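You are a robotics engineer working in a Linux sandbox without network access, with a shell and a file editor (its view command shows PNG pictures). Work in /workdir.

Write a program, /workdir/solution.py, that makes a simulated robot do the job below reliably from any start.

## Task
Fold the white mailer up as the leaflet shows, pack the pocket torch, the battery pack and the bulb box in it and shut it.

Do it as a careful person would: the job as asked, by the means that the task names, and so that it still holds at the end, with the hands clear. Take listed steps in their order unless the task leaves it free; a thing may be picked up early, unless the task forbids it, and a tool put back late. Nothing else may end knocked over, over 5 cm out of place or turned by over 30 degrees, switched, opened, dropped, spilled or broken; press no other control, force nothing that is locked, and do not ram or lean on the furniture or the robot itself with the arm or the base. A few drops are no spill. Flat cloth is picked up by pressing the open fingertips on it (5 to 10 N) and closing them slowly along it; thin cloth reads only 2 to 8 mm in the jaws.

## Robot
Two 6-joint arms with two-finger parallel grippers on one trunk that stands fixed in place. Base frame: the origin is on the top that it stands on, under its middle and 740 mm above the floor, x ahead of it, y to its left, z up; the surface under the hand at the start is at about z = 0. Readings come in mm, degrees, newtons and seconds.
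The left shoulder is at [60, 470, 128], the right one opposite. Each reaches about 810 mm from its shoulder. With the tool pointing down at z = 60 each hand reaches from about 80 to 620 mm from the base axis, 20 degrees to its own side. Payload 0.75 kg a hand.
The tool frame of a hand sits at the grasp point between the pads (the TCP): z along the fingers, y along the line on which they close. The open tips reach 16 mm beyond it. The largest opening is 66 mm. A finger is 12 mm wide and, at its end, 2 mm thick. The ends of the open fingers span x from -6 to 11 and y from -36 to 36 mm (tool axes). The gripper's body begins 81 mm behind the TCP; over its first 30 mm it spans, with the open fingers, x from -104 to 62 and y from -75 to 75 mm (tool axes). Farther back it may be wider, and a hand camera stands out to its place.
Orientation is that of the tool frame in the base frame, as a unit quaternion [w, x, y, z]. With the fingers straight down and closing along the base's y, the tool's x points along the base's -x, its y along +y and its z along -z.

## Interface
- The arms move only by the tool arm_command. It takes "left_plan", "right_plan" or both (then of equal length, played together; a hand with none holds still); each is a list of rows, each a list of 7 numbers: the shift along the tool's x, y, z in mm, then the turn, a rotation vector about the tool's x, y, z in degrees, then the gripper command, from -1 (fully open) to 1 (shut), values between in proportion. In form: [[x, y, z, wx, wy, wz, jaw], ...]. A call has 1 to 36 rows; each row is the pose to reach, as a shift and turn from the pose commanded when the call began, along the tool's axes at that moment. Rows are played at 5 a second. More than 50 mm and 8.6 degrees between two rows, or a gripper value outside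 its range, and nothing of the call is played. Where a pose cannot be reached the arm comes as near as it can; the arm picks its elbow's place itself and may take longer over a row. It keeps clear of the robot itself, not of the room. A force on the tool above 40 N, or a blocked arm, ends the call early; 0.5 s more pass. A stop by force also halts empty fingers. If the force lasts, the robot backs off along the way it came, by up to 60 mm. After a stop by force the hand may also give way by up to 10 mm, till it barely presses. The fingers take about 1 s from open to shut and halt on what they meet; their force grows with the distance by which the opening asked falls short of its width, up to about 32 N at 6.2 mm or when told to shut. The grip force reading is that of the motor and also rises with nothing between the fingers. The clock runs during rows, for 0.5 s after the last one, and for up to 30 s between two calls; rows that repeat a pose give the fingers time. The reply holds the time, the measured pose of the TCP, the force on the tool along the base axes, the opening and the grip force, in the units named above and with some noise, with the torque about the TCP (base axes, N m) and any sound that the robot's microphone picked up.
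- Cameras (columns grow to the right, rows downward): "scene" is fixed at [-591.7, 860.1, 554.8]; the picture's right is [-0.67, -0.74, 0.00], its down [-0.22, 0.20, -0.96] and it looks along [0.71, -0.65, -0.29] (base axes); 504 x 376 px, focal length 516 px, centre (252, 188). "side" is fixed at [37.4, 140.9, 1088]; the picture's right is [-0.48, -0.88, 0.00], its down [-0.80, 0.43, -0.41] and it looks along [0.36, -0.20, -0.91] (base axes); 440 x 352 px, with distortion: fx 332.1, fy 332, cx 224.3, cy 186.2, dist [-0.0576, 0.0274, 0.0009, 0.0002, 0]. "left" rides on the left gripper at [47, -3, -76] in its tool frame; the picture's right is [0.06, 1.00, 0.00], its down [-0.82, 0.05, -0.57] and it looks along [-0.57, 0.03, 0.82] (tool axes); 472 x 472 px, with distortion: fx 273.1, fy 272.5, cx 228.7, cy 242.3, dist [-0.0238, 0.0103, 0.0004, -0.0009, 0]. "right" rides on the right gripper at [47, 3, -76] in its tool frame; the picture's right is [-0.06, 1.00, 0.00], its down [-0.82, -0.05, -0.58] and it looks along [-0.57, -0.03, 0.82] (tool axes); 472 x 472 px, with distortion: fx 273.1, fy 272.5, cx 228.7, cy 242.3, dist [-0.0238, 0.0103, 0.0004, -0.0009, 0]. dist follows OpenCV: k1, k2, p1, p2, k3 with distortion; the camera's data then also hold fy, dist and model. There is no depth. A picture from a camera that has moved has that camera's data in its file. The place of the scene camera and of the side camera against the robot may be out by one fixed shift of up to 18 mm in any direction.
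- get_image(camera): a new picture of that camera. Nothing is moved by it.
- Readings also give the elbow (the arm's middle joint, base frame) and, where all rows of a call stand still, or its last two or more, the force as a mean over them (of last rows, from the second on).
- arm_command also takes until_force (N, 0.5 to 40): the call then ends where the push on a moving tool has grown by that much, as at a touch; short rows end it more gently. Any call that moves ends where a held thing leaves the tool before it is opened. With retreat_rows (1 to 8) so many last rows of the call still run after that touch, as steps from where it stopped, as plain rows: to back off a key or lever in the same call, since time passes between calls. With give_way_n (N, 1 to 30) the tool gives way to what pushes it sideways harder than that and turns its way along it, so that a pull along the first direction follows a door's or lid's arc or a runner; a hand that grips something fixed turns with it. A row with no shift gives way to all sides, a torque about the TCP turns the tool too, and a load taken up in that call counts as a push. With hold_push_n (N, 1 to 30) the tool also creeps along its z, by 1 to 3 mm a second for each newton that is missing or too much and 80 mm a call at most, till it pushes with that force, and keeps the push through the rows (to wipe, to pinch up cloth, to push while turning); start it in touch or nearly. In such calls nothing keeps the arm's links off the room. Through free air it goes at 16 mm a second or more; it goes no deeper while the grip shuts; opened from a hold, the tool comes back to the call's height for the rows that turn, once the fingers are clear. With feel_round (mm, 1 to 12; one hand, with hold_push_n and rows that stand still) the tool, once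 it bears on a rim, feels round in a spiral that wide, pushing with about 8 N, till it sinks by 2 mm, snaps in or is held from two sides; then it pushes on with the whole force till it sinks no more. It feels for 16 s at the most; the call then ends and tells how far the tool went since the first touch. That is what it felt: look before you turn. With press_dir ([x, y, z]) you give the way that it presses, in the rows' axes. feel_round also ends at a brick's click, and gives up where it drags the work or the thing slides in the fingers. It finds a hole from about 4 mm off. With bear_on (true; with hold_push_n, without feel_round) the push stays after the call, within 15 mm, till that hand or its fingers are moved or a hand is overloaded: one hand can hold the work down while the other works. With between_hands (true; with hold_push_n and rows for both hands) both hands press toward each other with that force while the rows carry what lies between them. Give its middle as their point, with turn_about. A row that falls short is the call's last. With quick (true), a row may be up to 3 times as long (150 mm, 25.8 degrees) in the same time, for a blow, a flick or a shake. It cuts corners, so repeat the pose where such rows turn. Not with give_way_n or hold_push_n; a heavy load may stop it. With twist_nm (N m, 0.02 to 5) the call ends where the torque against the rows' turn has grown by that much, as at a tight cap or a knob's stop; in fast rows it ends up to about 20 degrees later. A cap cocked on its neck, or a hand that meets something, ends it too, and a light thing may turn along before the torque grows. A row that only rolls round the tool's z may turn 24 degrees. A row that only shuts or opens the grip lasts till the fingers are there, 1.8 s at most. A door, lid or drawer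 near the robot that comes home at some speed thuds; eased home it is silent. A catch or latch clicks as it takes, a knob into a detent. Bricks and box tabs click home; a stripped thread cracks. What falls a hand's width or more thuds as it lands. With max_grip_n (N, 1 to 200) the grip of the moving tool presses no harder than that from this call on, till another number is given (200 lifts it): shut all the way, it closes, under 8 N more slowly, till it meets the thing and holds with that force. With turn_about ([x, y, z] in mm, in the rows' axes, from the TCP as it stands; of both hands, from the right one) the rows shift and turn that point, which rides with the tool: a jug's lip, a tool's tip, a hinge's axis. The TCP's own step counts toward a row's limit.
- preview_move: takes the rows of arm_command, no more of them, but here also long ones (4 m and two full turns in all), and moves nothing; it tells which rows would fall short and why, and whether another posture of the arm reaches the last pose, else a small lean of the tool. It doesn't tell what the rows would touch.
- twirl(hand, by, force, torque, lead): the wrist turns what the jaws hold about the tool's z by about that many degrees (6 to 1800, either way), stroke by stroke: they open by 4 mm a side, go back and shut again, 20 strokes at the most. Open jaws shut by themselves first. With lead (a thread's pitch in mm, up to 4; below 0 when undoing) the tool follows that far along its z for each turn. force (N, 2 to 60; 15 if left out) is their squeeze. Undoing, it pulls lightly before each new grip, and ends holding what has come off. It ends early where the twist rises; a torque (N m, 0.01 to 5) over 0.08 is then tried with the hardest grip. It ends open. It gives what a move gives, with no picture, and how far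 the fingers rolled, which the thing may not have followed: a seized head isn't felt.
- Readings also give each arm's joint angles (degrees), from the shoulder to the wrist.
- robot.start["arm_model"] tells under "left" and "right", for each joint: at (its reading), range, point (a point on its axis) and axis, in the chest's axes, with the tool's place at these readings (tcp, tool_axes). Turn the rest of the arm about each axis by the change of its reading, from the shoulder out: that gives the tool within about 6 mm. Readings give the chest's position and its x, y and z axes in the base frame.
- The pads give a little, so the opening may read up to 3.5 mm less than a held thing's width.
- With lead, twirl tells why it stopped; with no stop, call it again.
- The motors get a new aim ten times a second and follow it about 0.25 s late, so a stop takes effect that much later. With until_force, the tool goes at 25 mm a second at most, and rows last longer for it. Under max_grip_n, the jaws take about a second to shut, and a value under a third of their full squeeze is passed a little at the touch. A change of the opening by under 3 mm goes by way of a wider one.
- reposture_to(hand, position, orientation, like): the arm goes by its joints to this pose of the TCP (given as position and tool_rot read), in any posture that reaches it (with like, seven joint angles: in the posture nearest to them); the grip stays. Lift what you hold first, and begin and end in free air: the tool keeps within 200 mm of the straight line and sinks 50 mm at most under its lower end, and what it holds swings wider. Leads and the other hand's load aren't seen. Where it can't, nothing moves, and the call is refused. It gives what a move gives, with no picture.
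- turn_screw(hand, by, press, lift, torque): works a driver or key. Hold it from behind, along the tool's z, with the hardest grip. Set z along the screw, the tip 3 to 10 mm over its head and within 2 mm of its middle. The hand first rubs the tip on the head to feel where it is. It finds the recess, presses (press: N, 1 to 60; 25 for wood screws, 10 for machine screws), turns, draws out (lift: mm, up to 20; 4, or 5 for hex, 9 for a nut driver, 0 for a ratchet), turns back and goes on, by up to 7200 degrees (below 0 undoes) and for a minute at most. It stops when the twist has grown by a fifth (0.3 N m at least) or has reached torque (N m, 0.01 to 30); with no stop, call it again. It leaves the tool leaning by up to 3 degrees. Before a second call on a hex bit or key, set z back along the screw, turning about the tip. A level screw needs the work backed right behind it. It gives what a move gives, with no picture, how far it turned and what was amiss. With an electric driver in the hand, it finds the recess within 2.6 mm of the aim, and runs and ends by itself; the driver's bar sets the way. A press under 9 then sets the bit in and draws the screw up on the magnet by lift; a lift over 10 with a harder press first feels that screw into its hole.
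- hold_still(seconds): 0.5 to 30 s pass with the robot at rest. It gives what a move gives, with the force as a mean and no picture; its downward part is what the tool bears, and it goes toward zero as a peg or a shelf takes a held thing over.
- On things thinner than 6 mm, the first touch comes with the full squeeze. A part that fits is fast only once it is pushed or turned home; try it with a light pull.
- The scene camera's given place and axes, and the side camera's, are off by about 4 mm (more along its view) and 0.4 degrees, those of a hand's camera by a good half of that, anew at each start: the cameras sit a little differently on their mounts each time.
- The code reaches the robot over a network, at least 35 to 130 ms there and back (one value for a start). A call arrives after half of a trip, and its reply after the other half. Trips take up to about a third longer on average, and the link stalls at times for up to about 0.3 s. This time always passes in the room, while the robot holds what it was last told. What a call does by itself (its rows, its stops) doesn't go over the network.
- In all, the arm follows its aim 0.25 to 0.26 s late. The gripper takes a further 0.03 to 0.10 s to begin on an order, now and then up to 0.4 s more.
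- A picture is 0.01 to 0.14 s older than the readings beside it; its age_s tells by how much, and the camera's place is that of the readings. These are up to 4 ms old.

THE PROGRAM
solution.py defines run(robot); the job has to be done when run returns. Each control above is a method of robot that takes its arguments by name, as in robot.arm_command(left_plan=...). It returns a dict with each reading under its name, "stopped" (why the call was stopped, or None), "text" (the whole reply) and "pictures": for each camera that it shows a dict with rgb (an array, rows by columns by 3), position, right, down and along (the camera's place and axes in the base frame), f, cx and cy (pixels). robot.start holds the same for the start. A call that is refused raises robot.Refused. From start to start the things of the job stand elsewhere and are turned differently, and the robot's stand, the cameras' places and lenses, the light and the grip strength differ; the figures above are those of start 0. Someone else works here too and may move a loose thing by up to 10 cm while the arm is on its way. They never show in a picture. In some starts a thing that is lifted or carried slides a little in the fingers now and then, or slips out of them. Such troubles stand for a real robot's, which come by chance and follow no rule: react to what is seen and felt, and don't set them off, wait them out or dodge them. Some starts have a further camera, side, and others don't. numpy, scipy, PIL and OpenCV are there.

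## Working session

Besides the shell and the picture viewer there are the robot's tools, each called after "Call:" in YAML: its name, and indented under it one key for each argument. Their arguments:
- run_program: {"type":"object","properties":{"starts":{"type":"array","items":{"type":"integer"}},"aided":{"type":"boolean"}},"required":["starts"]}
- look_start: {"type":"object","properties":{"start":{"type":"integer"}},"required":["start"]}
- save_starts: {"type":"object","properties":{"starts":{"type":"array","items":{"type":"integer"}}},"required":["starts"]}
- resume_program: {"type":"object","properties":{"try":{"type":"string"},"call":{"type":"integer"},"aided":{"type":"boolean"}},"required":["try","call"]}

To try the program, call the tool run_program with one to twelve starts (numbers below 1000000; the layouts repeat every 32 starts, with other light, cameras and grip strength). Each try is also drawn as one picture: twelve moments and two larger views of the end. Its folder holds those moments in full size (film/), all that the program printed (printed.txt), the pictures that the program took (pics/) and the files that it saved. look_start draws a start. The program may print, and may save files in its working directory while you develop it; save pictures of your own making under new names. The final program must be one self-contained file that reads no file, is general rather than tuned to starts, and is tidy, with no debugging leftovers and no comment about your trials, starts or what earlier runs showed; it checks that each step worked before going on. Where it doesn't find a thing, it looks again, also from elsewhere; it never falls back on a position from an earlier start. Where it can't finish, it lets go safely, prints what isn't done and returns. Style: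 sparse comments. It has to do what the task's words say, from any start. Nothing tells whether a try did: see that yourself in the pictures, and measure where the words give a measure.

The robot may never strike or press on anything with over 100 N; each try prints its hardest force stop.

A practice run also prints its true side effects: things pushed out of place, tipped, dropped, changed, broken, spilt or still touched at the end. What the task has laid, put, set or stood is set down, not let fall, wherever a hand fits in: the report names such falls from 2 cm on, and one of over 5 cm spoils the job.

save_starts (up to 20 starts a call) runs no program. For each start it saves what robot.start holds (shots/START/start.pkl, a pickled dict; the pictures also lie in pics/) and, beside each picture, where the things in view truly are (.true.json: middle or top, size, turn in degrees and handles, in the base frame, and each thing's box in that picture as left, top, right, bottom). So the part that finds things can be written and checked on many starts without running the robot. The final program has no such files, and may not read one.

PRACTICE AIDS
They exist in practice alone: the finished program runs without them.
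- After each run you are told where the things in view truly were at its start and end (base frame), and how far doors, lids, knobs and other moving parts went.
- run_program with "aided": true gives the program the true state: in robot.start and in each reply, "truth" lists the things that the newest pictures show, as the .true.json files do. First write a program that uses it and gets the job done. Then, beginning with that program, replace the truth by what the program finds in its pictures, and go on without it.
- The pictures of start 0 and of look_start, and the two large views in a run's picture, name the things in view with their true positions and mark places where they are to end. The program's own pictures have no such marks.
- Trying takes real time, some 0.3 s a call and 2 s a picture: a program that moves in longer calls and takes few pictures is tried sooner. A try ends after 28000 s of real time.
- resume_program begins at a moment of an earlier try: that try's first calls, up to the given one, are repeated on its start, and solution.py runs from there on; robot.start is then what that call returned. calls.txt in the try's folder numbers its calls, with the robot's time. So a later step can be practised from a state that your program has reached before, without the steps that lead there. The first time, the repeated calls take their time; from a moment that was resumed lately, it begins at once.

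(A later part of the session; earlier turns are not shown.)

View /workdir/pics/side0.png

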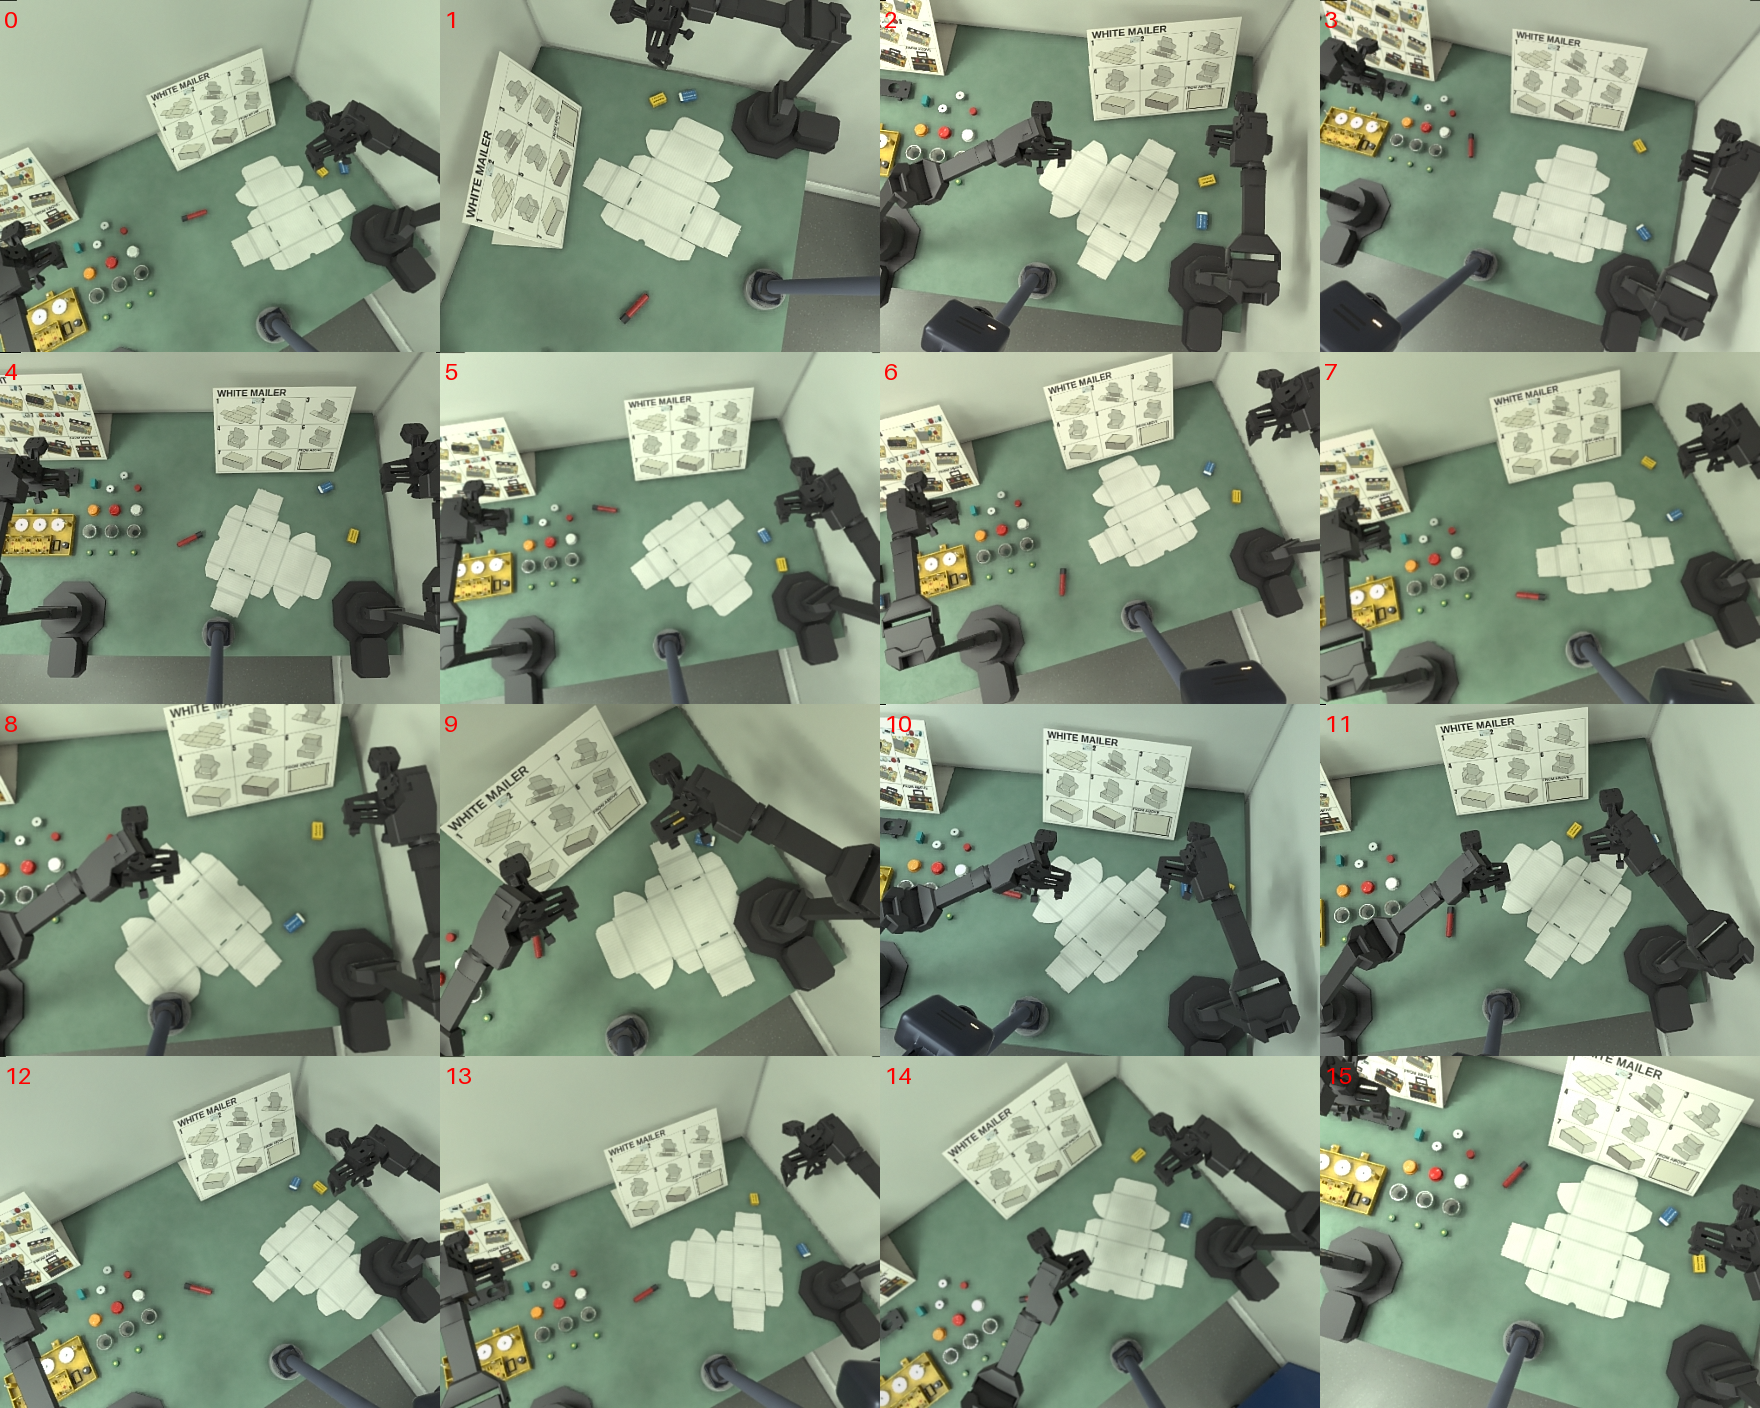

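View /workdir/pics/side1.png

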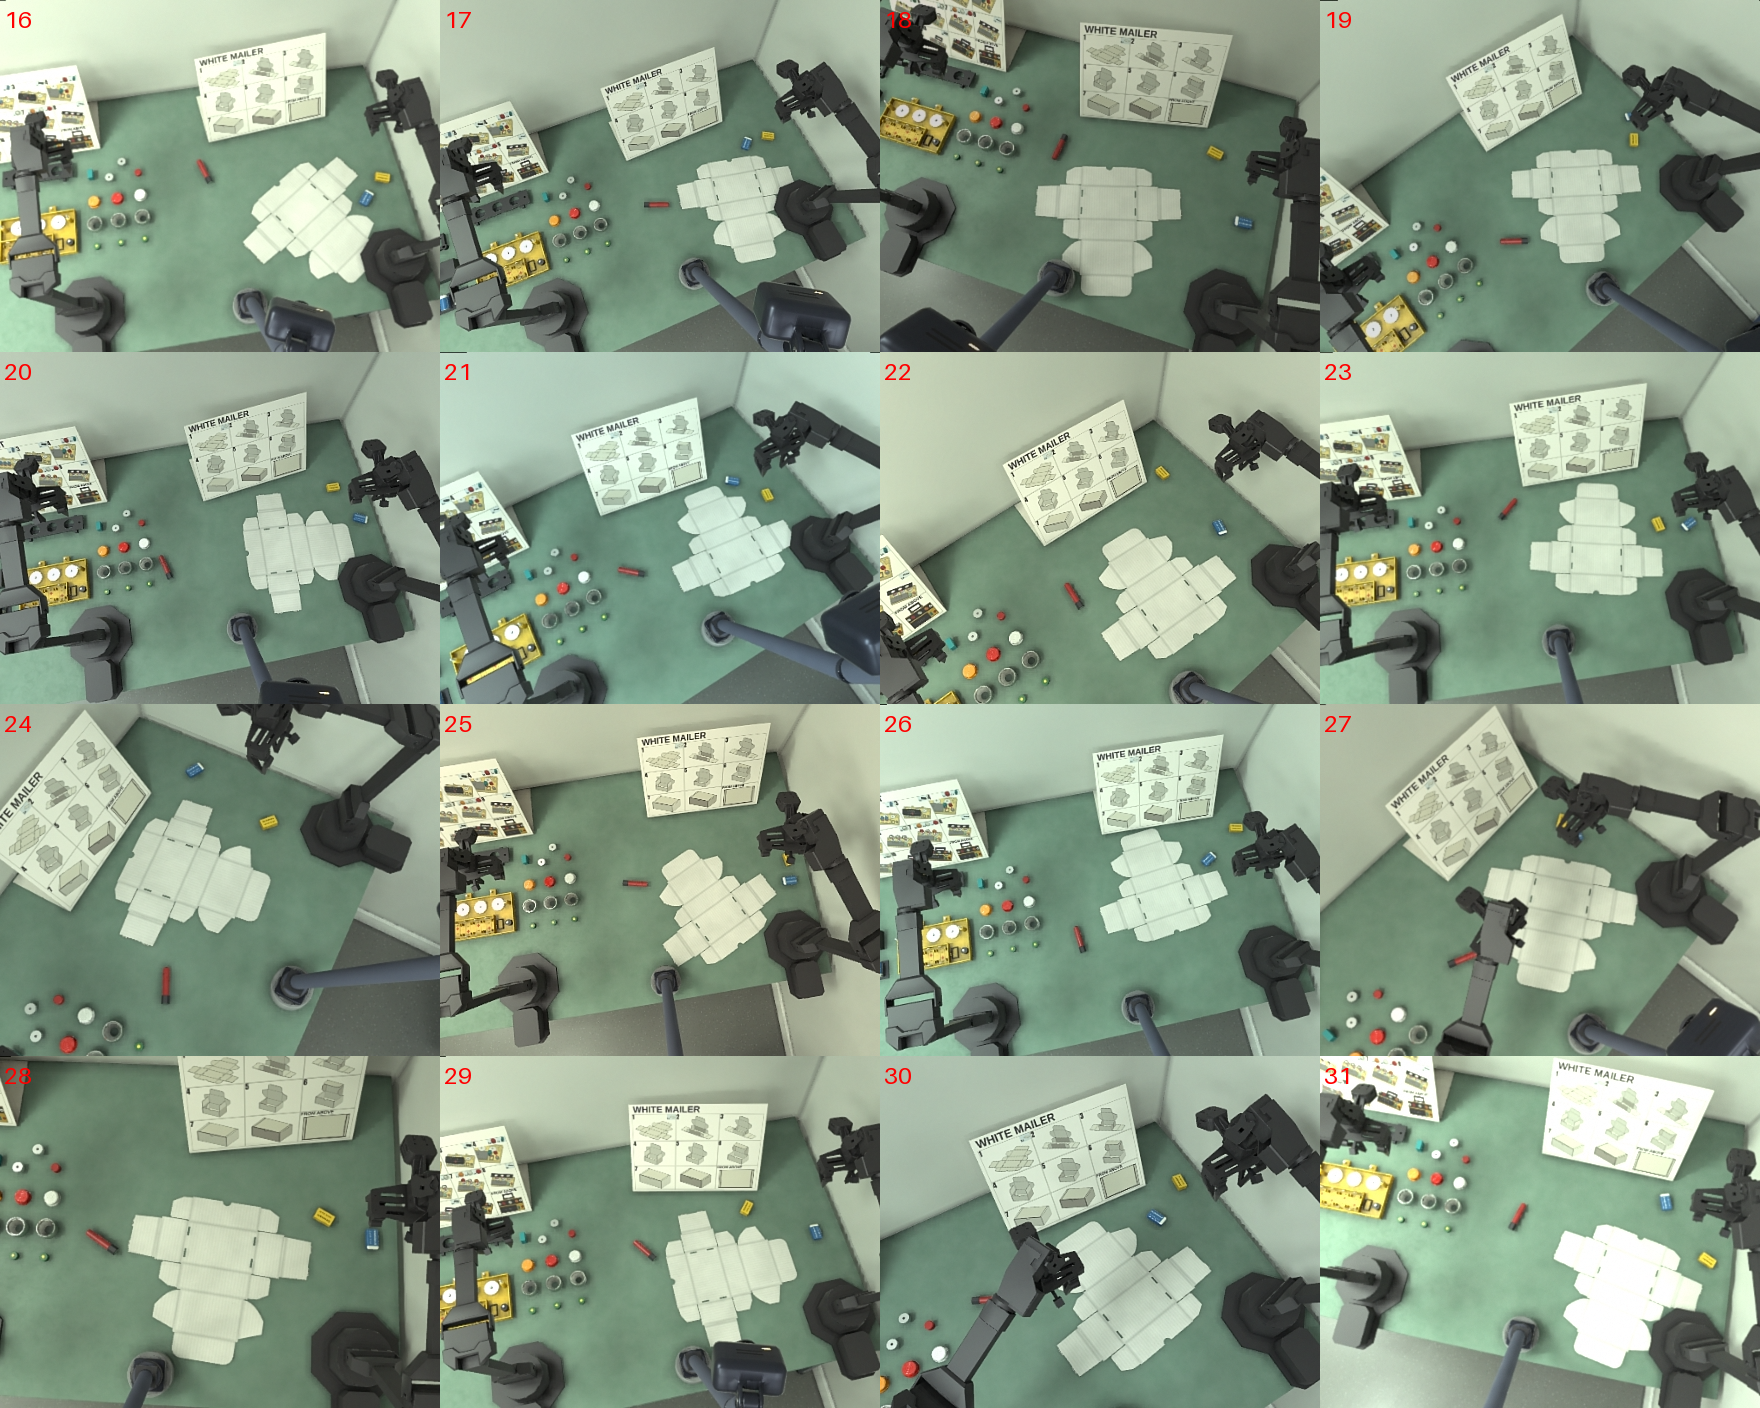

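```bash
cd /workdir; cat > tbl2.py <<'E'
import json,glob,pickle,numpy as np,collections
acc=collections.defaultdict(list)
keys=set()
for s in range(32):
    th={}
    for f in glob.glob(f'shots/{s}/pics/*.true.json'):
        for t in json.load(open(f))['things']:
            th[t['name']]=t; keys|=set(t)
    m=th['white mailer']; a=np.radians(m['yaw']); R=np.array([[np.cos(a),np.sin(a)],[-np.sin(a),np.cos(a)]])
    for n,t in th.items():
        if 'mailer' in n:
            c=np.array(t.get('centre',t.get('top')))
            if 'leaflet' in n: print(s,t); continue
            acc[n].append([*(R@(c[:2]-m['centre'][:2])),c[2],*t['size'][:2],(t['yaw']-m['yaw']+180)%360-180])
    if s==2: print(th['white mailer lid'])
for n,v in sorted(acc.items()): print(n,len(v),np.round(np.mean(v,0),1),np.round(np.std(v,0),1))
print(keys)
E
python3 tbl2.py
python3 -c "
from PIL import Image, ImageDraw
W=Image.new('RGB',(504*3,376*3))
for i in range(9):
    s=i
    im=Image.open(f'shots/{s}/pics/000_scene.png').convert('RGB'); ImageDraw.Draw(im).text((4,4),str(s),fill=(255,0,0),font_size=24)
    W.paste(im,((i%3)*504,(i//3)*376))
W.save(f'pics/a.png')
"
```

```text
Traceback (most recent call last):
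  File "/workdir/tbl2.py", line 14, in <module>
    acc[n].append([*(R@(c[:2]-m['centre'][:2])),c[2],*t['size'][:2],(t['yaw']-m['yaw']+180)%360-180])
                                                      ~^^^^^^^^
KeyError: 'size'
```

View /workdir/pics/a.png

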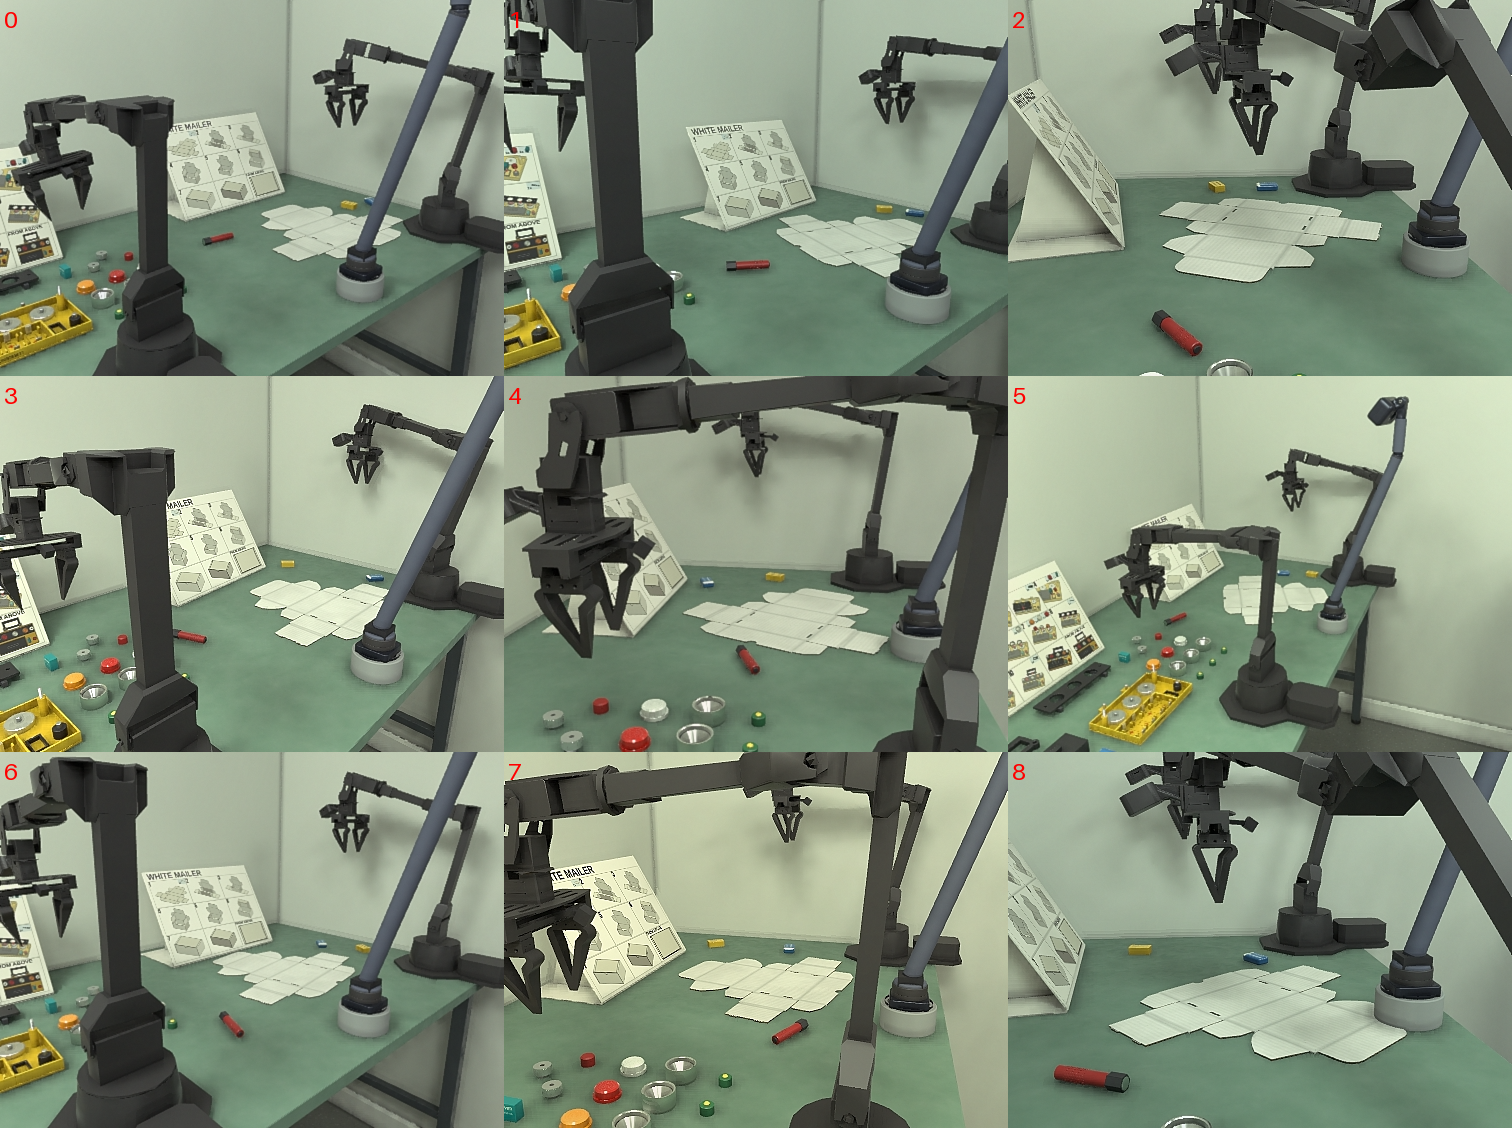

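```bash
cd /workdir; cat > tbl2.py <<'E'
import json,glob,pickle,numpy as np,collections
acc=collections.defaultdict(list)
keys=set()
for s in range(32):
    th={}
    for f in glob.glob(f'shots/{s}/pics/*.true.json'):
        for t in json.load(open(f))['things']:
            th[t['name']]=t; keys|=set(t)
    m=th['white mailer']; a=np.radians(m['yaw']); R=np.array([[np.cos(a),np.sin(a)],[-np.sin(a),np.cos(a)]])
    if s==2:
        for n,t in th.items():
            if 'mailer' in n: print(t)
    for n,t in th.items():
        if 'mailer' in n:
            if 'leaflet' in n: print(s,t); continue
            c=t.get('centre',t.get('top',t.get('at')))
            if c is None: continue
            c=np.array(c)
            acc[n].append([*(R@(c[:2]-m['centre'][:2])),c[2]])
for n,v in sorted(acc.items()): print(n,len(v),np.round(np.mean(v,0),1),np.round(np.std(v,0),1))
print(keys)
E
python3 tbl2.py
```

```text
{'name': 'white mailer', 'centre': [247.0, -228.0, 2.0], 'size': [176.0, 105.0, 3.0], 'yaw': -22.0, 'tilt': 0, 'foot_top_z': [0.0, 3.0], 'box': [-18, -3, 27, 154]}
{'name': 'white mailer inside', 'top': [249.0, -225.0, 3.0], 'size': [132.0, 78.0], 'yaw': -22.0}
{'name': 'white mailer tuck flap', 'centre': [340.0, -2.0, 2.0], 'handles': [[348.0, 17.0, 2.0]], 'moves': 'turns', 'axis': [0.92, -0.38, 0.0], 'pivot': [330.0, -27.0, 2.0], 'now': -0.0, 'shut_open': [90.0, 0.0], 'box': [161, 93, 265, 229]}
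{'name': 'white mailer lid', 'centre': [311.0, -74.0, 2.0], 'moves': 'turns', 'axis': [0.92, -0.38, 0.0], 'pivot': [291.0, -121.0, 2.0], 'now': -0.0, 'shut_open': [90.0, 0.0], 'box': [69, 14, 227, 217]}
{'name': 'white mailer left lid wing', 'centre': [218.0, -36.0, 2.0], 'handles': [[201.0, -18.0, 2.0]], 'moves': 'turns', 'axis': [0.38, 0.92, 0.0], 'pivot': [239.0, -47.0, 2.0], 'now': 0.0, 'shut_open': [90.0, 0.0], 'box': [120, -2, 233, 83]}
{'name': 'white mailer back wall', 'centre': [279.0, -150.0, 2.0], 'moves': 'turns', 'axis': [0.92, -0.38, 0.0], 'pivot': [267.0, -180.0, 2.0], 'now': -0.0, 'shut_open': [90.0, 0.0], 'box': [4, -3, 122, 181]}
{'name': 'white mailer left back ear', 'centre': [179.0, -111.0, 2.0], 'handles': [[161.0, -108.0, 2.0]], 'moves': 'turns', 'axis': [0.38, 0.92, 0.0], 'pivot': [201.0, -118.0, 2.0], 'now': 0.0, 'shut_open': [90.0, 0.0]}
{'name': 'white mailer right lid wing', 'centre': [403.0, -112.0, 2.0], 'handles': [[428.0, -112.0, 2.0]], 'moves': 'turns', 'axis': [-0.38, -0.92, 0.0], 'pivot': [381.0, -105.0, 2.0], 'now': 0.0, 'shut_open': [90.0, 0.0], 'box': [71, 176, 153, 237]}
{'name': 'white mailer right front ear', 'centre': [316.0, -346.0, 2.0], 'handles': [[333.0, -349.0, 2.0]], 'moves': 'turns', 'axis': [-0.38, -0.92, 0.0], 'pivot': [294.0, -339.0, 2.0], 'now': -0.0, 'shut_open': [90.0, 0.0]}
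{'name': 'white mailer right back ear', 'centre': [379.0, -193.0, 2.0], 'handles': [[393.0, -203.0, 2.0]], 'moves': 'turns', 'axis': [-0.38, -0.92, 0.0], 'pivot': [358.0, -182.0, 2.0], 'now': 0.0, 'shut_open': [90.0, 0.0], 'box': [1, 152, 66, 198]}
{'name': 'white mailer right inner wall', 'centre': [422.0, -300.0, 2.0], 'handles': [[444.0, -309.0, 2.0]], 'moves': 'turns', 'axis': [-0.38, -0.92, 0.0], 'pivot': [394.0, -288.0, 2.0], 'now': 0.0, 'shut_open': [90.0, 0.0]}
{'name': 'white mailer right wall top', 'centre': [391.0, -287.0, 2.0], 'moves': 'turns', 'axis': [-0.38, -0.92, 0.0], 'pivot': [387.0, -286.0, 2.0], 'now': 0.0, 'shut_open': [90.0, 0.0], 'box': [-17, 198, -6, 204]}
{'name': 'white mailer right outer wall', 'centre': [358.0, -274.0, 2.0], 'moves': 'turns', 'axis': [-0.38, -0.92, 0.0], 'pivot': [329.0, -262.0, 2.0], 'now': -0.0, 'shut_open': [90.0, 0.0], 'box': [-17, 144, 5, 203]}
9 {'name': 'mailer leaflet', 'centre': [556.0, -115.0, 133.0], 'size': [420.0, 193.0, 265.0], 'yaw': -77.0, 'tilt': 0, 'foot_top_z': [0.0, 265.0], 'box': [-18, 237, 347, 488]}
white mailer 32 [0. 0. 2.] [0. 0. 0.]
white mailer back wall 9 [ 0.  84.4  2. ] [0.6 0.3 0. ]
white mailer front wall 6 [ -0.2 -83.5   2. ] [0.6 0.3 0. ]
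white mailer inside 32 [0. 4. 3.] [0.4 0.3 0. ]
white mailer left back ear 8 [-107.8   82.6    2. ] [0.5 0.5 0. ]
white mailer left front ear 6 [-107.9  -82.8    2. ] [0.4 0.5 0. ]
white mailer left inner wall 9 [-1.892e+02  1.000e-01  2.000e+00] [0.4 0.8 0. ]
white mailer left lid wing 7 [-99.9 166.7   2. ] [1.  0.5 0. ]
white mailer left outer wall 9 [-1.201e+02 -1.000e-01  2.000e+00] [0.3 0.4 0. ]
white mailer left wall top 10 [-155.    -0.2    2. ] [0.3 0.6 0. ]
white mailer lid 10 [  0.5 166.6   2. ] [0.8 0.3 0. ]
white mailer right back ear 9 [108.3  82.3   2. ] [0.5 0.5 0. ]
white mailer right front ear 8 [108.  -82.9   2. ] [0.4 0.8 0. ]
white mailer right inner wall 8 [189.4  -0.8   2. ] [0.4 1.  0. ]
white mailer right lid wing 8 [100.7 166.1   2. ] [0.7 0.7 0. ]
white mailer right outer wall 8 [119.9  -0.7   2. ] [0.3 0.6 0. ]
white mailer right wall top 9 [155.   -0.5   2. ] [0.3 0.5 0. ]
white mailer tuck flap 10 [  0.8 245.3   2. ] [1.1 0.5 0. ]
{'top', 'axis', 'handles', 'yaw', 'moves', 'shut_open', 'pivot', 'size', 'now', 'name', 'foot_top_z', 'centre', 'box', 'tilt'}
```

```bash
cd /workdir; cat > tbl3.py <<'E'
import json,glob,pickle,numpy as np,collections
acc=collections.defaultdict(list)
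for s in range(32):
    th={}
    for f in glob.glob(f'shots/{s}/pics/*.true.json'):
        for t in json.load(open(f))['things']:
            th[t['name']]=t
    m=th['white mailer']; a=np.radians(m['yaw']); R=np.array([[np.cos(a),np.sin(a)],[-np.sin(a),np.cos(a)]])
    for n,t in th.items():
        if 'pivot' in t and 'mailer' in n:
            h=t.get('handles',[t['centre']])[0]
            acc[n].append([*(R@(np.array(t['pivot'][:2])-m['centre'][:2])),t['pivot'][2],*(R@t['axis'][:2]),*(R@(np.array(h[:2])-m['centre'][:2])),*t['shut_open']])
np.set_printoptions(suppress=True)
for n,v in sorted(acc.items()): print(n[13:].ljust(18),len(v),np.round(np.mean(v,0),1))
E
python3 tbl3.py
```

```text
back wall          9 [ 0.2 52.5  2.   1.  -0.   0.  84.4 90.   0. ]
front wall         6 [ -0.2 -52.4   2.   -1.    0.   -0.2 -83.5  90.    0. ]
left back ear      8 [ -84.7   84.8    2.     0.     1.  -125.3   78.8   90.     0. ]
left front ear     6 [ -84.7  -84.8    2.    -0.     1.  -125.4  -78.9   90.     0. ]
left inner wall    9 [-158.2   -0.1    2.    -0.     1.  -212.5   -0.2   90.     0. ]
left lid wing      7 [ -76.4  164.8    2.     0.     1.  -122.6  176.9   90.     0. ]
left outer wall    9 [ -88.5   -0.1    2.    -0.     1.  -120.1   -0.1   90.     0. ]
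left wall top      10 [-151.1    0.1    2.    -0.     1.  -155.    -0.2   90.     0. ]
lid                10 [  0.1 115.5   2.    1.   -0.    0.5 166.6  90.    0. ]
right back ear     9 [ 85.   84.5   2.   -0.   -1.  125.7  78.6  90.    0. ]
right front ear    8 [ 84.8 -84.9   2.   -0.   -1.  125.3 -79.2  90.    0. ]
right inner wall   8 [158.4  -0.6   2.   -0.   -1.  212.6  -1.   90.    0. ]
right lid wing     8 [ 77.5 164.6   2.   -0.   -1.  123.3 176.2  90.    0. ]
right outer wall   8 [ 88.2  -0.5   2.   -0.   -1.  119.9  -0.7  90.    0. ]
right wall top     9 [151.2  -0.7   2.   -0.   -1.  155.   -0.5  90.    0. ]
tuck flap          10 [  0.8 217.2   2.    1.   -0.    0.7 265.3  90.    0. ]
```

Call:
save_starts:
  starts: [32,64,1001,2002,50003,777777,123456,999999,4242,31337]

```text
shots/32: start.pkl, pics/000_scene.true.json, pics/000_right.true.json, pics/000_left.true.json, pics/000_side.true.json
shots/64: start.pkl, pics/000_scene.true.json, pics/000_right.true.json, pics/000_left.true.json, pics/000_side.true.json
shots/1001: start.pkl, pics/000_scene.true.json, pics/000_right.true.json, pics/000_left.true.json, pics/000_side.true.json
shots/2002: start.pkl, pics/000_scene.true.json, pics/000_right.true.json, pics/000_left.true.json, pics/000_side.true.json
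shots/50003: start.pkl, pics/000_scene.true.json, pics/000_right.true.json, pics/000_left.true.json, pics/000_side.true.json
shots/777777: start.pkl, pics/000_scene.true.json, pics/000_right.true.json, pics/000_left.true.json, pics/000_side.true.json
shots/123456: start.pkl, pics/000_scene.true.json, pics/000_right.true.json, pics/000_left.true.json, pics/000_side.true.json
shots/999999: start.pkl, pics/000_scene.true.json, pics/000_right.true.json, pics/000_left.true.json, pics/000_side.true.json
shots/4242: start.pkl, pics/000_scene.true.json, pics/000_right.true.json, pics/000_left.true.json, pics/000_side.true.json
shots/31337: start.pkl, pics/000_scene.true.json, pics/000_right.true.json, pics/000_left.true.json, pics/000_side.true.json
```

```bash
cd /workdir; cat > solution.py <<'E'
import numpy as np, os, time
from scipy.spatial.transform import Rotation as Rot
def show(r):
    print(r['text']); print({k:type(v).__name__ for k,v in r.items()}); print(list(r.get('pictures',{})))
def run(robot):
    print(os.getcwd(), os.listdir('.'), [a for a in dir(robot) if a[0]!='_'])
    t=time.time()
    r=robot.arm_command(right_plan=[[0,0,0,0,0,0,-1]]*2); show(r); print(time.time()-t)
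    r=robot.preview_move(right_plan=[[0,0,0,0,0,0,-1],[-700,0,0,0,0,0,-1]]); show(r); print(time.time()-t)
    n=12
    r=robot.arm_command(right_plan=[[-110*i/n,130*i/n,60*i/n,0,-25*i/n,0,-1] for i in range(1,n+1)]); show(r); print(time.time()-t)
    r=robot.get_image(camera='right'); show(r); print(time.time()-t)
    r=robot.hold_still(seconds=1); show(r); print(time.time()-t)
    print(r.get('truth'))
E
```

```text
(no output)
```

Call:
run_program:
  starts: [0]
  aided: true

```text
start 0: the program ran to its end; ended at 6 s after 5 calls; force stops 0; side effects: none; picture: runs/004_start0/film.png
truly, at the start (base frame, mm): white mailer middle [230.0, -233.0, 2.0], turned -92.0 degrees; pocket torch middle [424.0, 51.0, 9.0], turned 81.0 degrees; white mailer inside top [234.0, -233.0, 3.0], turned -92.0 degrees; battery pack middle [329.0, -509.0, 8.0], turned -26.0 degrees; bulb box middle [358.0, -428.0, 8.0], turned 8.0 degrees; lens disc middle [408.0, 435.0, 9.0], turned -90.0 degrees; reflector cup middle [328.0, 435.0, 12.0], turned -90.0 degrees; driver block middle [503.0, 440.0, 13.0], turned -90.0 degrees; lens disc middle [408.0, 360.0, 9.0], turned -90.0 degrees; alloy thumb nut middle [483.0, 380.0, 9.0], turned 90.0 degrees; reflector cup middle [328.0, 360.0, 12.0], turned -90.0 degrees; lamp module middle [258.0, 435.0, 8.0], turned -90.0 degrees; lamp module middle [258.0, 360.0, 8.0], turned -90.0 degrees; lens disc middle [408.0, 285.0, 9.0], turned -90.0 degrees; alloy thumb nut middle [533.0, 335.0, 9.0], turned 90.0 degrees; reflector cup middle [328.0, 285.0, 12.0], turned -90.0 degrees
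truly, at the end (base frame, mm): white mailer middle [230.0, -233.0, 2.0], turned -92.0 degrees; pocket torch middle [424.0, 51.0, 9.0], turned 81.0 degrees; white mailer inside top [234.0, -233.0, 3.0], turned -92.0 degrees; battery pack middle [329.0, -509.0, 8.0], turned -26.0 degrees; bulb box middle [358.0, -428.0, 8.0], turned 8.0 degrees; lens disc middle [408.0, 435.0, 9.0], turned -90.0 degrees; reflector cup middle [328.0, 435.0, 12.0], turned -90.0 degrees; driver block middle [503.0, 440.0, 13.0], turned -90.0 degrees; lens disc middle [408.0, 360.0, 9.0], turned -90.0 degrees; alloy thumb nut middle [483.0, 380.0, 9.0], turned 90.0 degrees; reflector cup middle [328.0, 360.0, 12.0], turned -90.0 degrees; white mailer left lid wing middle [400.0, -140.0, 2.0], turned to 0.0 degrees (shut 90.0, open 0.0); lamp module middle [258.0, 435.0, 8.0], turned -90.0 degrees; white mailer lid middle [396.0, -240.0, 2.0], turned to -0.0 degrees (shut 90.0, open 0.0); white mailer left back ear middle [317.0, -128.0, 2.0], turned to 0.0 degrees (shut 90.0, open 0.0); white mailer back wall middle [314.0, -236.0, 2.0], turned to -0.0 degrees (shut 90.0, open 0.0)
truly, parts that move: white mailer left lid wing turns from 90 (shut) to 0 (open) degrees: 0 at the start, 0 to 0 on the way, 0 at the end; white mailer lid turns from 90 (shut) to 0 (open) degrees: -0 at the start, -0 to -0 on the way, -0 at the end; white mailer left back ear turns from 90 (shut) to 0 (open) degrees: 0 at the start, 0 to 0 on the way, 0 at the end; white mailer back wall turns from 90 (shut) to 0 (open) degrees: -0 at the start, -0 to -0 on the way, -0 at the end
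on': 'list', 'chest axes': 'list', 'truth': 'list', 'pictures': 'dict'}
[]
5.179158449172974
[{'name': 'white mailer', 'centre': [230.0, -233.0, 2.0], 'size': [176.0, 105.0, 3.0], 'yaw': -92.0, 'tilt': 0, 'foot_top_z': [0.0, 3.0]}, {'name': 'pocket torch', 'centre': [424.0, 51.0, 9.0], 'size': [90.0, 21.0, 18.0], 'yaw': 81.0, 'tilt': 1, 'foot_top_z': [-1.0, 18.0]}, {'name': 'white mailer inside', 'top': [234.0, -233.0, 3.0], 'size': [132.0, 78.0], 'yaw': -92.0}, {'name': 'battery pack', 'centre': [329.0, -509.0, 8.0], 'size': [52.0, 30.0, 16.0], 'yaw': -26.0, 'tilt': 0, 'foot_top_z': [0.0, 16.0]}, {'name': 'bulb box', 'centre': [358.0, -428.0, 8.0], 'size': [45.0, 26.0, 16.0], 'yaw': 8.0, 'tilt': 0, 'foot_top_z': [0.0, 16.0]}, {'name': 'lens disc', 'centre': [408.0, 435.0, 9.0], 'size': [40.0, 40.0, 17.0], 'yaw': -90.0, 'tilt': 0, 'foot_top_z': [0.0, 17.0]}, {'name': 'reflector cup', 'centre': [328.0, 435.0, 12.0], 'size': [46.0, 46.0, 24.0], 'yaw': -90.0, 'tilt': 0, 'foot_top_z': [0.0, 24.0]}, {'name': 'driver block', 'centre': [503.0, 440.0, 13.0], 'size': [16.0, 30.0, 26.0], 'yaw': -90.0, 'tilt': 0, 'foot_top_z': [0.0, 26.0]}, {'name': 'lens disc', 'centre': [408.0, 360.0, 9.0], 'size': [40.0, 40.0, 17.0], 'yaw': -90.0, 'tilt': 0, 'foot_top_z': [0.0, 17.0]}, {'name': 'alloy thumb nut', 'centre': [483.0, 380.0, 9.0], 'size': [26.0, 26.0, 18.0], 'yaw': 90.0, 'tilt': 0, 'foot_top_z': [0.0, 18.0]}, {'name': 'reflector cup', 'centre': [328.0, 360.0, 12.0], 'size': [46.0, 46.0, 24.0], 'yaw': -90.0, 'tilt': 0, 'foot_top_z': [0.0, 24.0]}, {'name': 'white mailer left lid wing', 'centre': [400.0, -140.0, 2.0], 'handles': [[411.0, -117.0, 2.0]], 'moves': 'turns', 'axis': [1.0, -0.04, 0.0], 'pivot': [398.0, -163.0, 2.0], 'now': 0.0, 'shut_open': [90.0, 0.0]}, {'name': 'lamp module',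 'centre': [258.0, 435.0, 8.0], 'size': [20.0, 20.0, 15.0], 'yaw': -90.0, 'tilt': 0, 'foot_top_z': [0.0, 15.0]}, {'name': 'white mailer lid', 'centre': [396.0, -240.0, 2.0], 'moves': 'turns', 'axis': [-0.04, -1.0, 0.0], 'pivot': [345.0, -238.0, 2.0], 'now': -0.0, 'shut_open': [90.0, 0.0]}, {'name': 'white mailer left back ear', 'centre': [317.0, -128.0, 2.0], 'handles': [[314.0, -111.0, 2.0]], 'moves': 'turns', 'axis': [1.0, -0.04, 0.0], 'pivot': [318.0, -151.0, 2.0], 'now': 0.0, 'shut_open': [90.0, 0.0]}, {'name': 'white mailer back wall', 'centre': [314.0, -236.0, 2.0], 'moves': 'turns', 'axis': [-0.04, -1.0, 0.0], 'pivot': [282.0, -235.0, 2.0], 'now': -0.0, 'shut_open': [90.0, 0.0]}]
```

```bash
cd /workdir; ls -R runs/004_start0 | head -60; cat runs/004_start0/calls.txt; cut -c1-600 runs/004_start0/printed.txt | head -100
```

```text
runs/004_start0:
calls.txt
film
film.png
pics
printed.txt
solution.py

runs/004_start0/film:
00_0s.png
01_0s.png
02_0s.png
03_6s.png
04_6s.png
05_6s.png
06_6s.png
07_6s.png
08_6s.png
09_6s.png
10_6s.png
11_6s.png

runs/004_start0/pics:
000_left.json
000_left.png
000_right.json
000_right.png
000_scene.json
000_scene.png
000_side.json
000_side.png
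004_right.json
004_right.png
1 1.0 s arm_command
2 1.1 s preview_move
3 4.2 s arm_command
4 4.3 s get_image
5 6.0 s hold_still
/workdir/runs/004_start0 ['.link', 'solution.py', 'printed.txt', 'pics'] ['Refused', 'start']
clock: 1.0
left_position: [394.5, 470.7, 201.8]
left_tool_rot: [-0.009, 0.0, 1.0, -0.002]
left_ft_force: [0.1, -0.6, 0.1]
left_mean force: [0.16, -0.38, -0.15]
left_torque: [0.05, -0.02, 0.01]
left_width: 66.0
left_gripper_force: 0.1
left_joint angles: [-0.2, -3.7, 0.0, 99.4, 0.2, 85.5, -0.2]
left_elbow: [100.3, 470.7, 433.2]
right_position: [289.7, -302.0, 302.3]
right_tool_rot: [-0.008, -0.001, 1.0, -0.005]
right_ft_force: [-0.4, 0.6, -0.3]
right_mean force: [-0.6, 0.09, -0.08]
right_torque: [-0.04, -0.02, -0.05]
right_width: 66.1
right_gripper_force: 0.0
right_joint angles: [36.2, -11.9, 0.0, 88.8, 0.1, 104.3, 36.0]
right_elbow: [55.7, -471.3, 435.1]
right joints allow a turn about the tool's z of: [130.0, -210.0]
chest position: [-0.0, -0.1, 128.1]
chest axes: [[1.0, 0.0, 0.0], [0.0, 1.0, 0.0], [0.0, 0.0, 1.0]]
{'stopped': 'NoneType', 'text': 'str', 'clock': 'float', 'left_position': 'list', 'left_tool_rot': 'list', 'left_ft_force': 'list', 'left_mean force': 'list', 'left_torque': 'list', 'left_width': 'float', 'left_gripper_force': 'float', 'left_joint angles': 'list', 'left_elbow': 'list', 'right_position': 'list', 'right_tool_rot': 'list', 'right_ft_force': 'list', 'right_mean force': 'list', 'right_torque': 'list', 'right_width': 'float', 'right_gripper_force': 'float', 'right_joint angles': 'list', 'right_elbow': 'list', "right joints allow a turn about the tool's z of": 'list', 'chest position
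[]
0.8528540134429932
right hand would fall short: row 2 (row 2: joint 5 at its end (1 is at the shoulder); short by 486.0 mm and 0.0 degrees; no clear posture reaches the last pose from here)
{'stopped': 'NoneType', 'text': 'str', 'right hand would fall short': 'str', 'truth': 'list', 'pictures': 'dict'}
[]
1.1448099613189697
clock: 4.2
left_position: [394.4, 470.7, 201.8]
left_tool_rot: [-0.009, -0.001, 1.0, -0.002]
left_ft_force: [0.8, 0.2, -0.1]
left_torque: [0.07, 0.0, 0.03]
left_width: 66.0
left_gripper_force: 0.2
left_joint angles: [-0.2, -3.7, 0.0, 99.4, 0.2, 85.5, -0.2]
left_elbow: [100.3, 470.7, 433.2]
right_position: [398.0, -177.1, 236.5]
right_tool_rot: [0.202, -0.002, 0.979, -0.011]
right_ft_force: [-3.6, -5.3, -3.1]
right_torque: [0.0, 0.09, 0.03]
right_width: 66.1
right_gripper_force: 0.1
right_joint angles: [48.9, 6.7, 0.0, 83.1, -18.7, 76.0, 51.0]
right_elbow: [122.3, -400.2, 419.7]
right joints allow a turn about the tool's z of: [120.0, -220.0]
chest position: [-0.0, -0.1, 128.1]
chest axes: [[1.0, 0.0, 0.0], [0.0, 1.0, 0.0], [0.0, 0.0, 1.0]]
{'stopped': 'NoneType', 'text': 'str', 'clock': 'float', 'left_position': 'list', 'left_tool_rot': 'list', 'left_ft_force': 'list', 'left_torque': 'list', 'left_width': 'float', 'left_gripper_force': 'float', 'left_joint angles': 'list', 'left_elbow': 'list', 'right_position': 'list', 'right_tool_rot': 'list', 'right_ft_force': 'list', 'right_torque': 'list', 'right_width': 'float', 'right_gripper_force': 'float', 'right_joint angles': 'list', 'right_elbow': 'list', "right joints allow a turn about the tool's z of": 'list', 'chest position': 'list', 'chest axes': 'list', 'truth': 'list', 'pict
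[]
3.1396758556365967
taken
{'stopped': 'NoneType', 'text': 'str', 'taken': 'str', 'truth': 'list', 'pictures': 'dict'}
['right']
4.174965143203735
clock: 6.0
left_position: [394.4, 470.8, 201.8]
left_tool_rot: [-0.009, -0.001, 1.0, -0.002]
left_ft_force: [1.0, -0.5, 0.0]
left_mean force: [0.17, -0.44, 0.13]
left_torque: [0.06, 0.0, 0.06]
left_width: 66.0
left_gripper_force: 0.0
left_joint angles: [-0.2, -3.7, 0.0, 99.4, 0.2, 85.5, -0.2]
left_elbow: [100.3, 470.7, 433.2]
right_position: [398.8, -176.5, 236.9]
right_tool_rot: [0.203, -0.001, 0.979, -0.01]
right_ft_force: [-4.1, -5.1, -2.9]
right_mean force: [-4.13, -5.41, -3.0]
right_torque: [-0.01, 0.11, 0.02]
right_width: 66.1
right_gripper_force: 0.1
right_joint angles: [48.9, 6.8, 0.0, 83.0, -18.8, 76.0, 51.0]
right_elbow: [122.3, -400.2, 419.7]
chest position: [-0.0, -0.1, 128.1]
chest axes: [[1.0, 0.0, 0.0], [0.0, 1.0, 0.0], [0.0, 0.0, 1.0]]
{'stopped': 'NoneType', 'text': 'str', 'clock': 'float', 'left_position': 'list', 'left_tool_rot': 'list', 'left_ft_force': 'list', 'left_mean force': 'list', 'left_torque': 'list', 'left_width': 'float', 'left_gripper_force': 'float', 'left_joint angles': 'list', 'left_elbow': 'list', 'right_position': 'list', 'right_tool_rot': 'list', 'right_ft_force': 'list', 'right_mean force': 'list', 'right_torque': 'list', 'right_width': 'float', 'right_gripper_force': 'float', 'right_joint angles': 'list', 'right_elbow': 'list', 'chest position': 'list', 'chest axes': 'list', 'truth': 'list', 'pictures
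[]
5.179158449172974
[{'name': 'white mailer', 'centre': [230.0, -233.0, 2.0], 'size': [176.0, 105.0, 3.0], 'yaw': -92.0, 'tilt': 0, 'foot_top_z': [0.0, 3.0]}, {'name': 'pocket torch', 'centre': [424.0, 51.0, 9.0], 'size': [90.0, 21.0, 18.0], 'yaw': 81.0, 'tilt': 1, 'foot_top_z': [-1.0, 18.0]}, {'name': 'white mailer inside', 'top': [234.0, -233.0, 3.0], 'size': [132.0, 78.0], 'yaw': -92.0}, {'name': 'battery pack', 'centre': [329.0, -509.0, 8.0], 'size': [52.0, 30.0, 16.0], 'yaw': -26.0, 'tilt': 0, 'foot_top_z': [0.0, 16.0]}, {'name': 'bulb box', 'centre': [358.0, -428.0, 8.0], 'size': [45.0, 26.0, 16.0], 'yaw': 
```

```bash
cd /workdir; python3 -c "
from PIL import Image
Image.open('runs/004_start0/pics/004_right.png').rotate(180).resize((1180,1180),Image.LANCZOS).save('pics/a.png')"
```

```text
(no output)
```

View /workdir/pics/a.png

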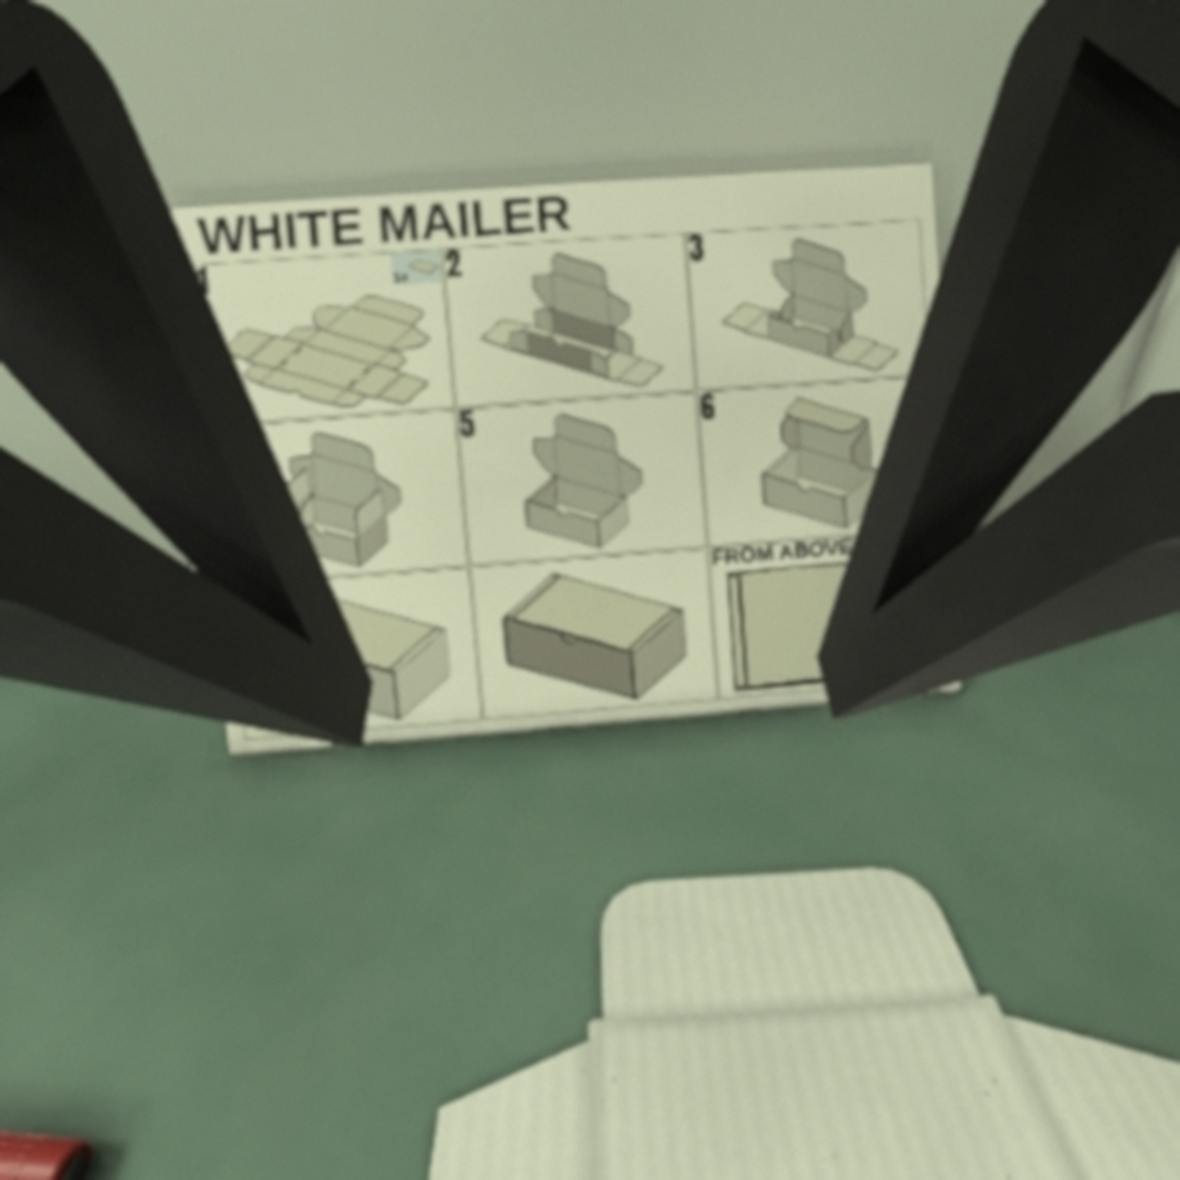

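```bash
cd /workdir; mkdir -p dev; cat > dev/tmpl.py <<'E'
import json,glob,pickle,numpy as np,cv2
def proj(p,P):
    d=P-p['position']; z=d@p['along']; x=d@p['right']/z; y=d@p['down']/z
    k=p.get('dist',np.zeros(5)); r2=x*x+y*y; g=1+k[0]*r2+k[1]*r2*r2+k[4]*r2**3
    return np.stack([p['f']*(x*g+2*k[2]*x*y+k[3]*(r2+2*x*x))+p['cx'],p.get('fy',p['f'])*(y*g+k[2]*(r2+2*y*y)+2*k[3]*x*y)+p['cy']],-1)
S=3
xs=np.arange(-250*S,250*S+1)/S; ys=np.arange(300*S,-140*S-1,-1)/S
X,Y=np.meshgrid(xs,ys)
ims={}
for s in [28,18,15,3,4,5,6,7,22,23,24,25,26,29,1,13,19,21]:
    d=pickle.load(open(f'shots/{s}/start.pkl','rb')); p=d['pictures']['side']
    m=[t for t in json.load(open(f'shots/{s}/pics/000_side.true.json'))['things'] if t['name']=='white mailer'][0]
    a=np.radians(m['yaw']); P=np.stack([m['centre'][0]+X*np.cos(a)-Y*np.sin(a),m['centre'][1]+X*np.sin(a)+Y*np.cos(a),0*X+3],-1)
    uv=proj(p,P).astype(np.float32)
    g=p['rgb'][...,0].astype(np.float32)
    im=cv2.remap(g,uv[...,0],uv[...,1],cv2.INTER_LANCZOS4)
    ims[s]=np.clip(im/np.median(im[800:1000,650:850]),0.4,1.1)
ref=np.mean(list(ims.values()),0)
for it in range(2):
    out=[]
    for s,im in ims.items():
        W=np.eye(2,3,dtype=np.float32)
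        a=cv2.resize(ref,None,fx=1/3,fy=1/3,interpolation=cv2.INTER_AREA);b=cv2.resize(im,None,fx=1/3,fy=1/3,interpolation=cv2.INTER_AREA)
        _,W=cv2.findTransformECC(a,b,W,cv2.MOTION_AFFINE,(3,100,1e-6),None,9 if it==0 else 3)
        W[:,2]*=3
        out.append(cv2.warpAffine(im,W,im.shape[::-1],flags=cv2.WARP_INVERSE_MAP|cv2.INTER_LINEAR,borderMode=cv2.BORDER_REPLICATE))
    ref=np.median(out,0).astype(np.float32)
np.save('dev/tmpl.npy',ref)
v=np.clip((ref-0.4)/0.65,0,1)**2*255
v=cv2.cvtColor(v.astype(np.uint8),cv2.COLOR_GRAY2BGR)
cv2.imwrite('pics/a.png',v)
E
python3 dev/tmpl.py
```

```text
(no output)
```

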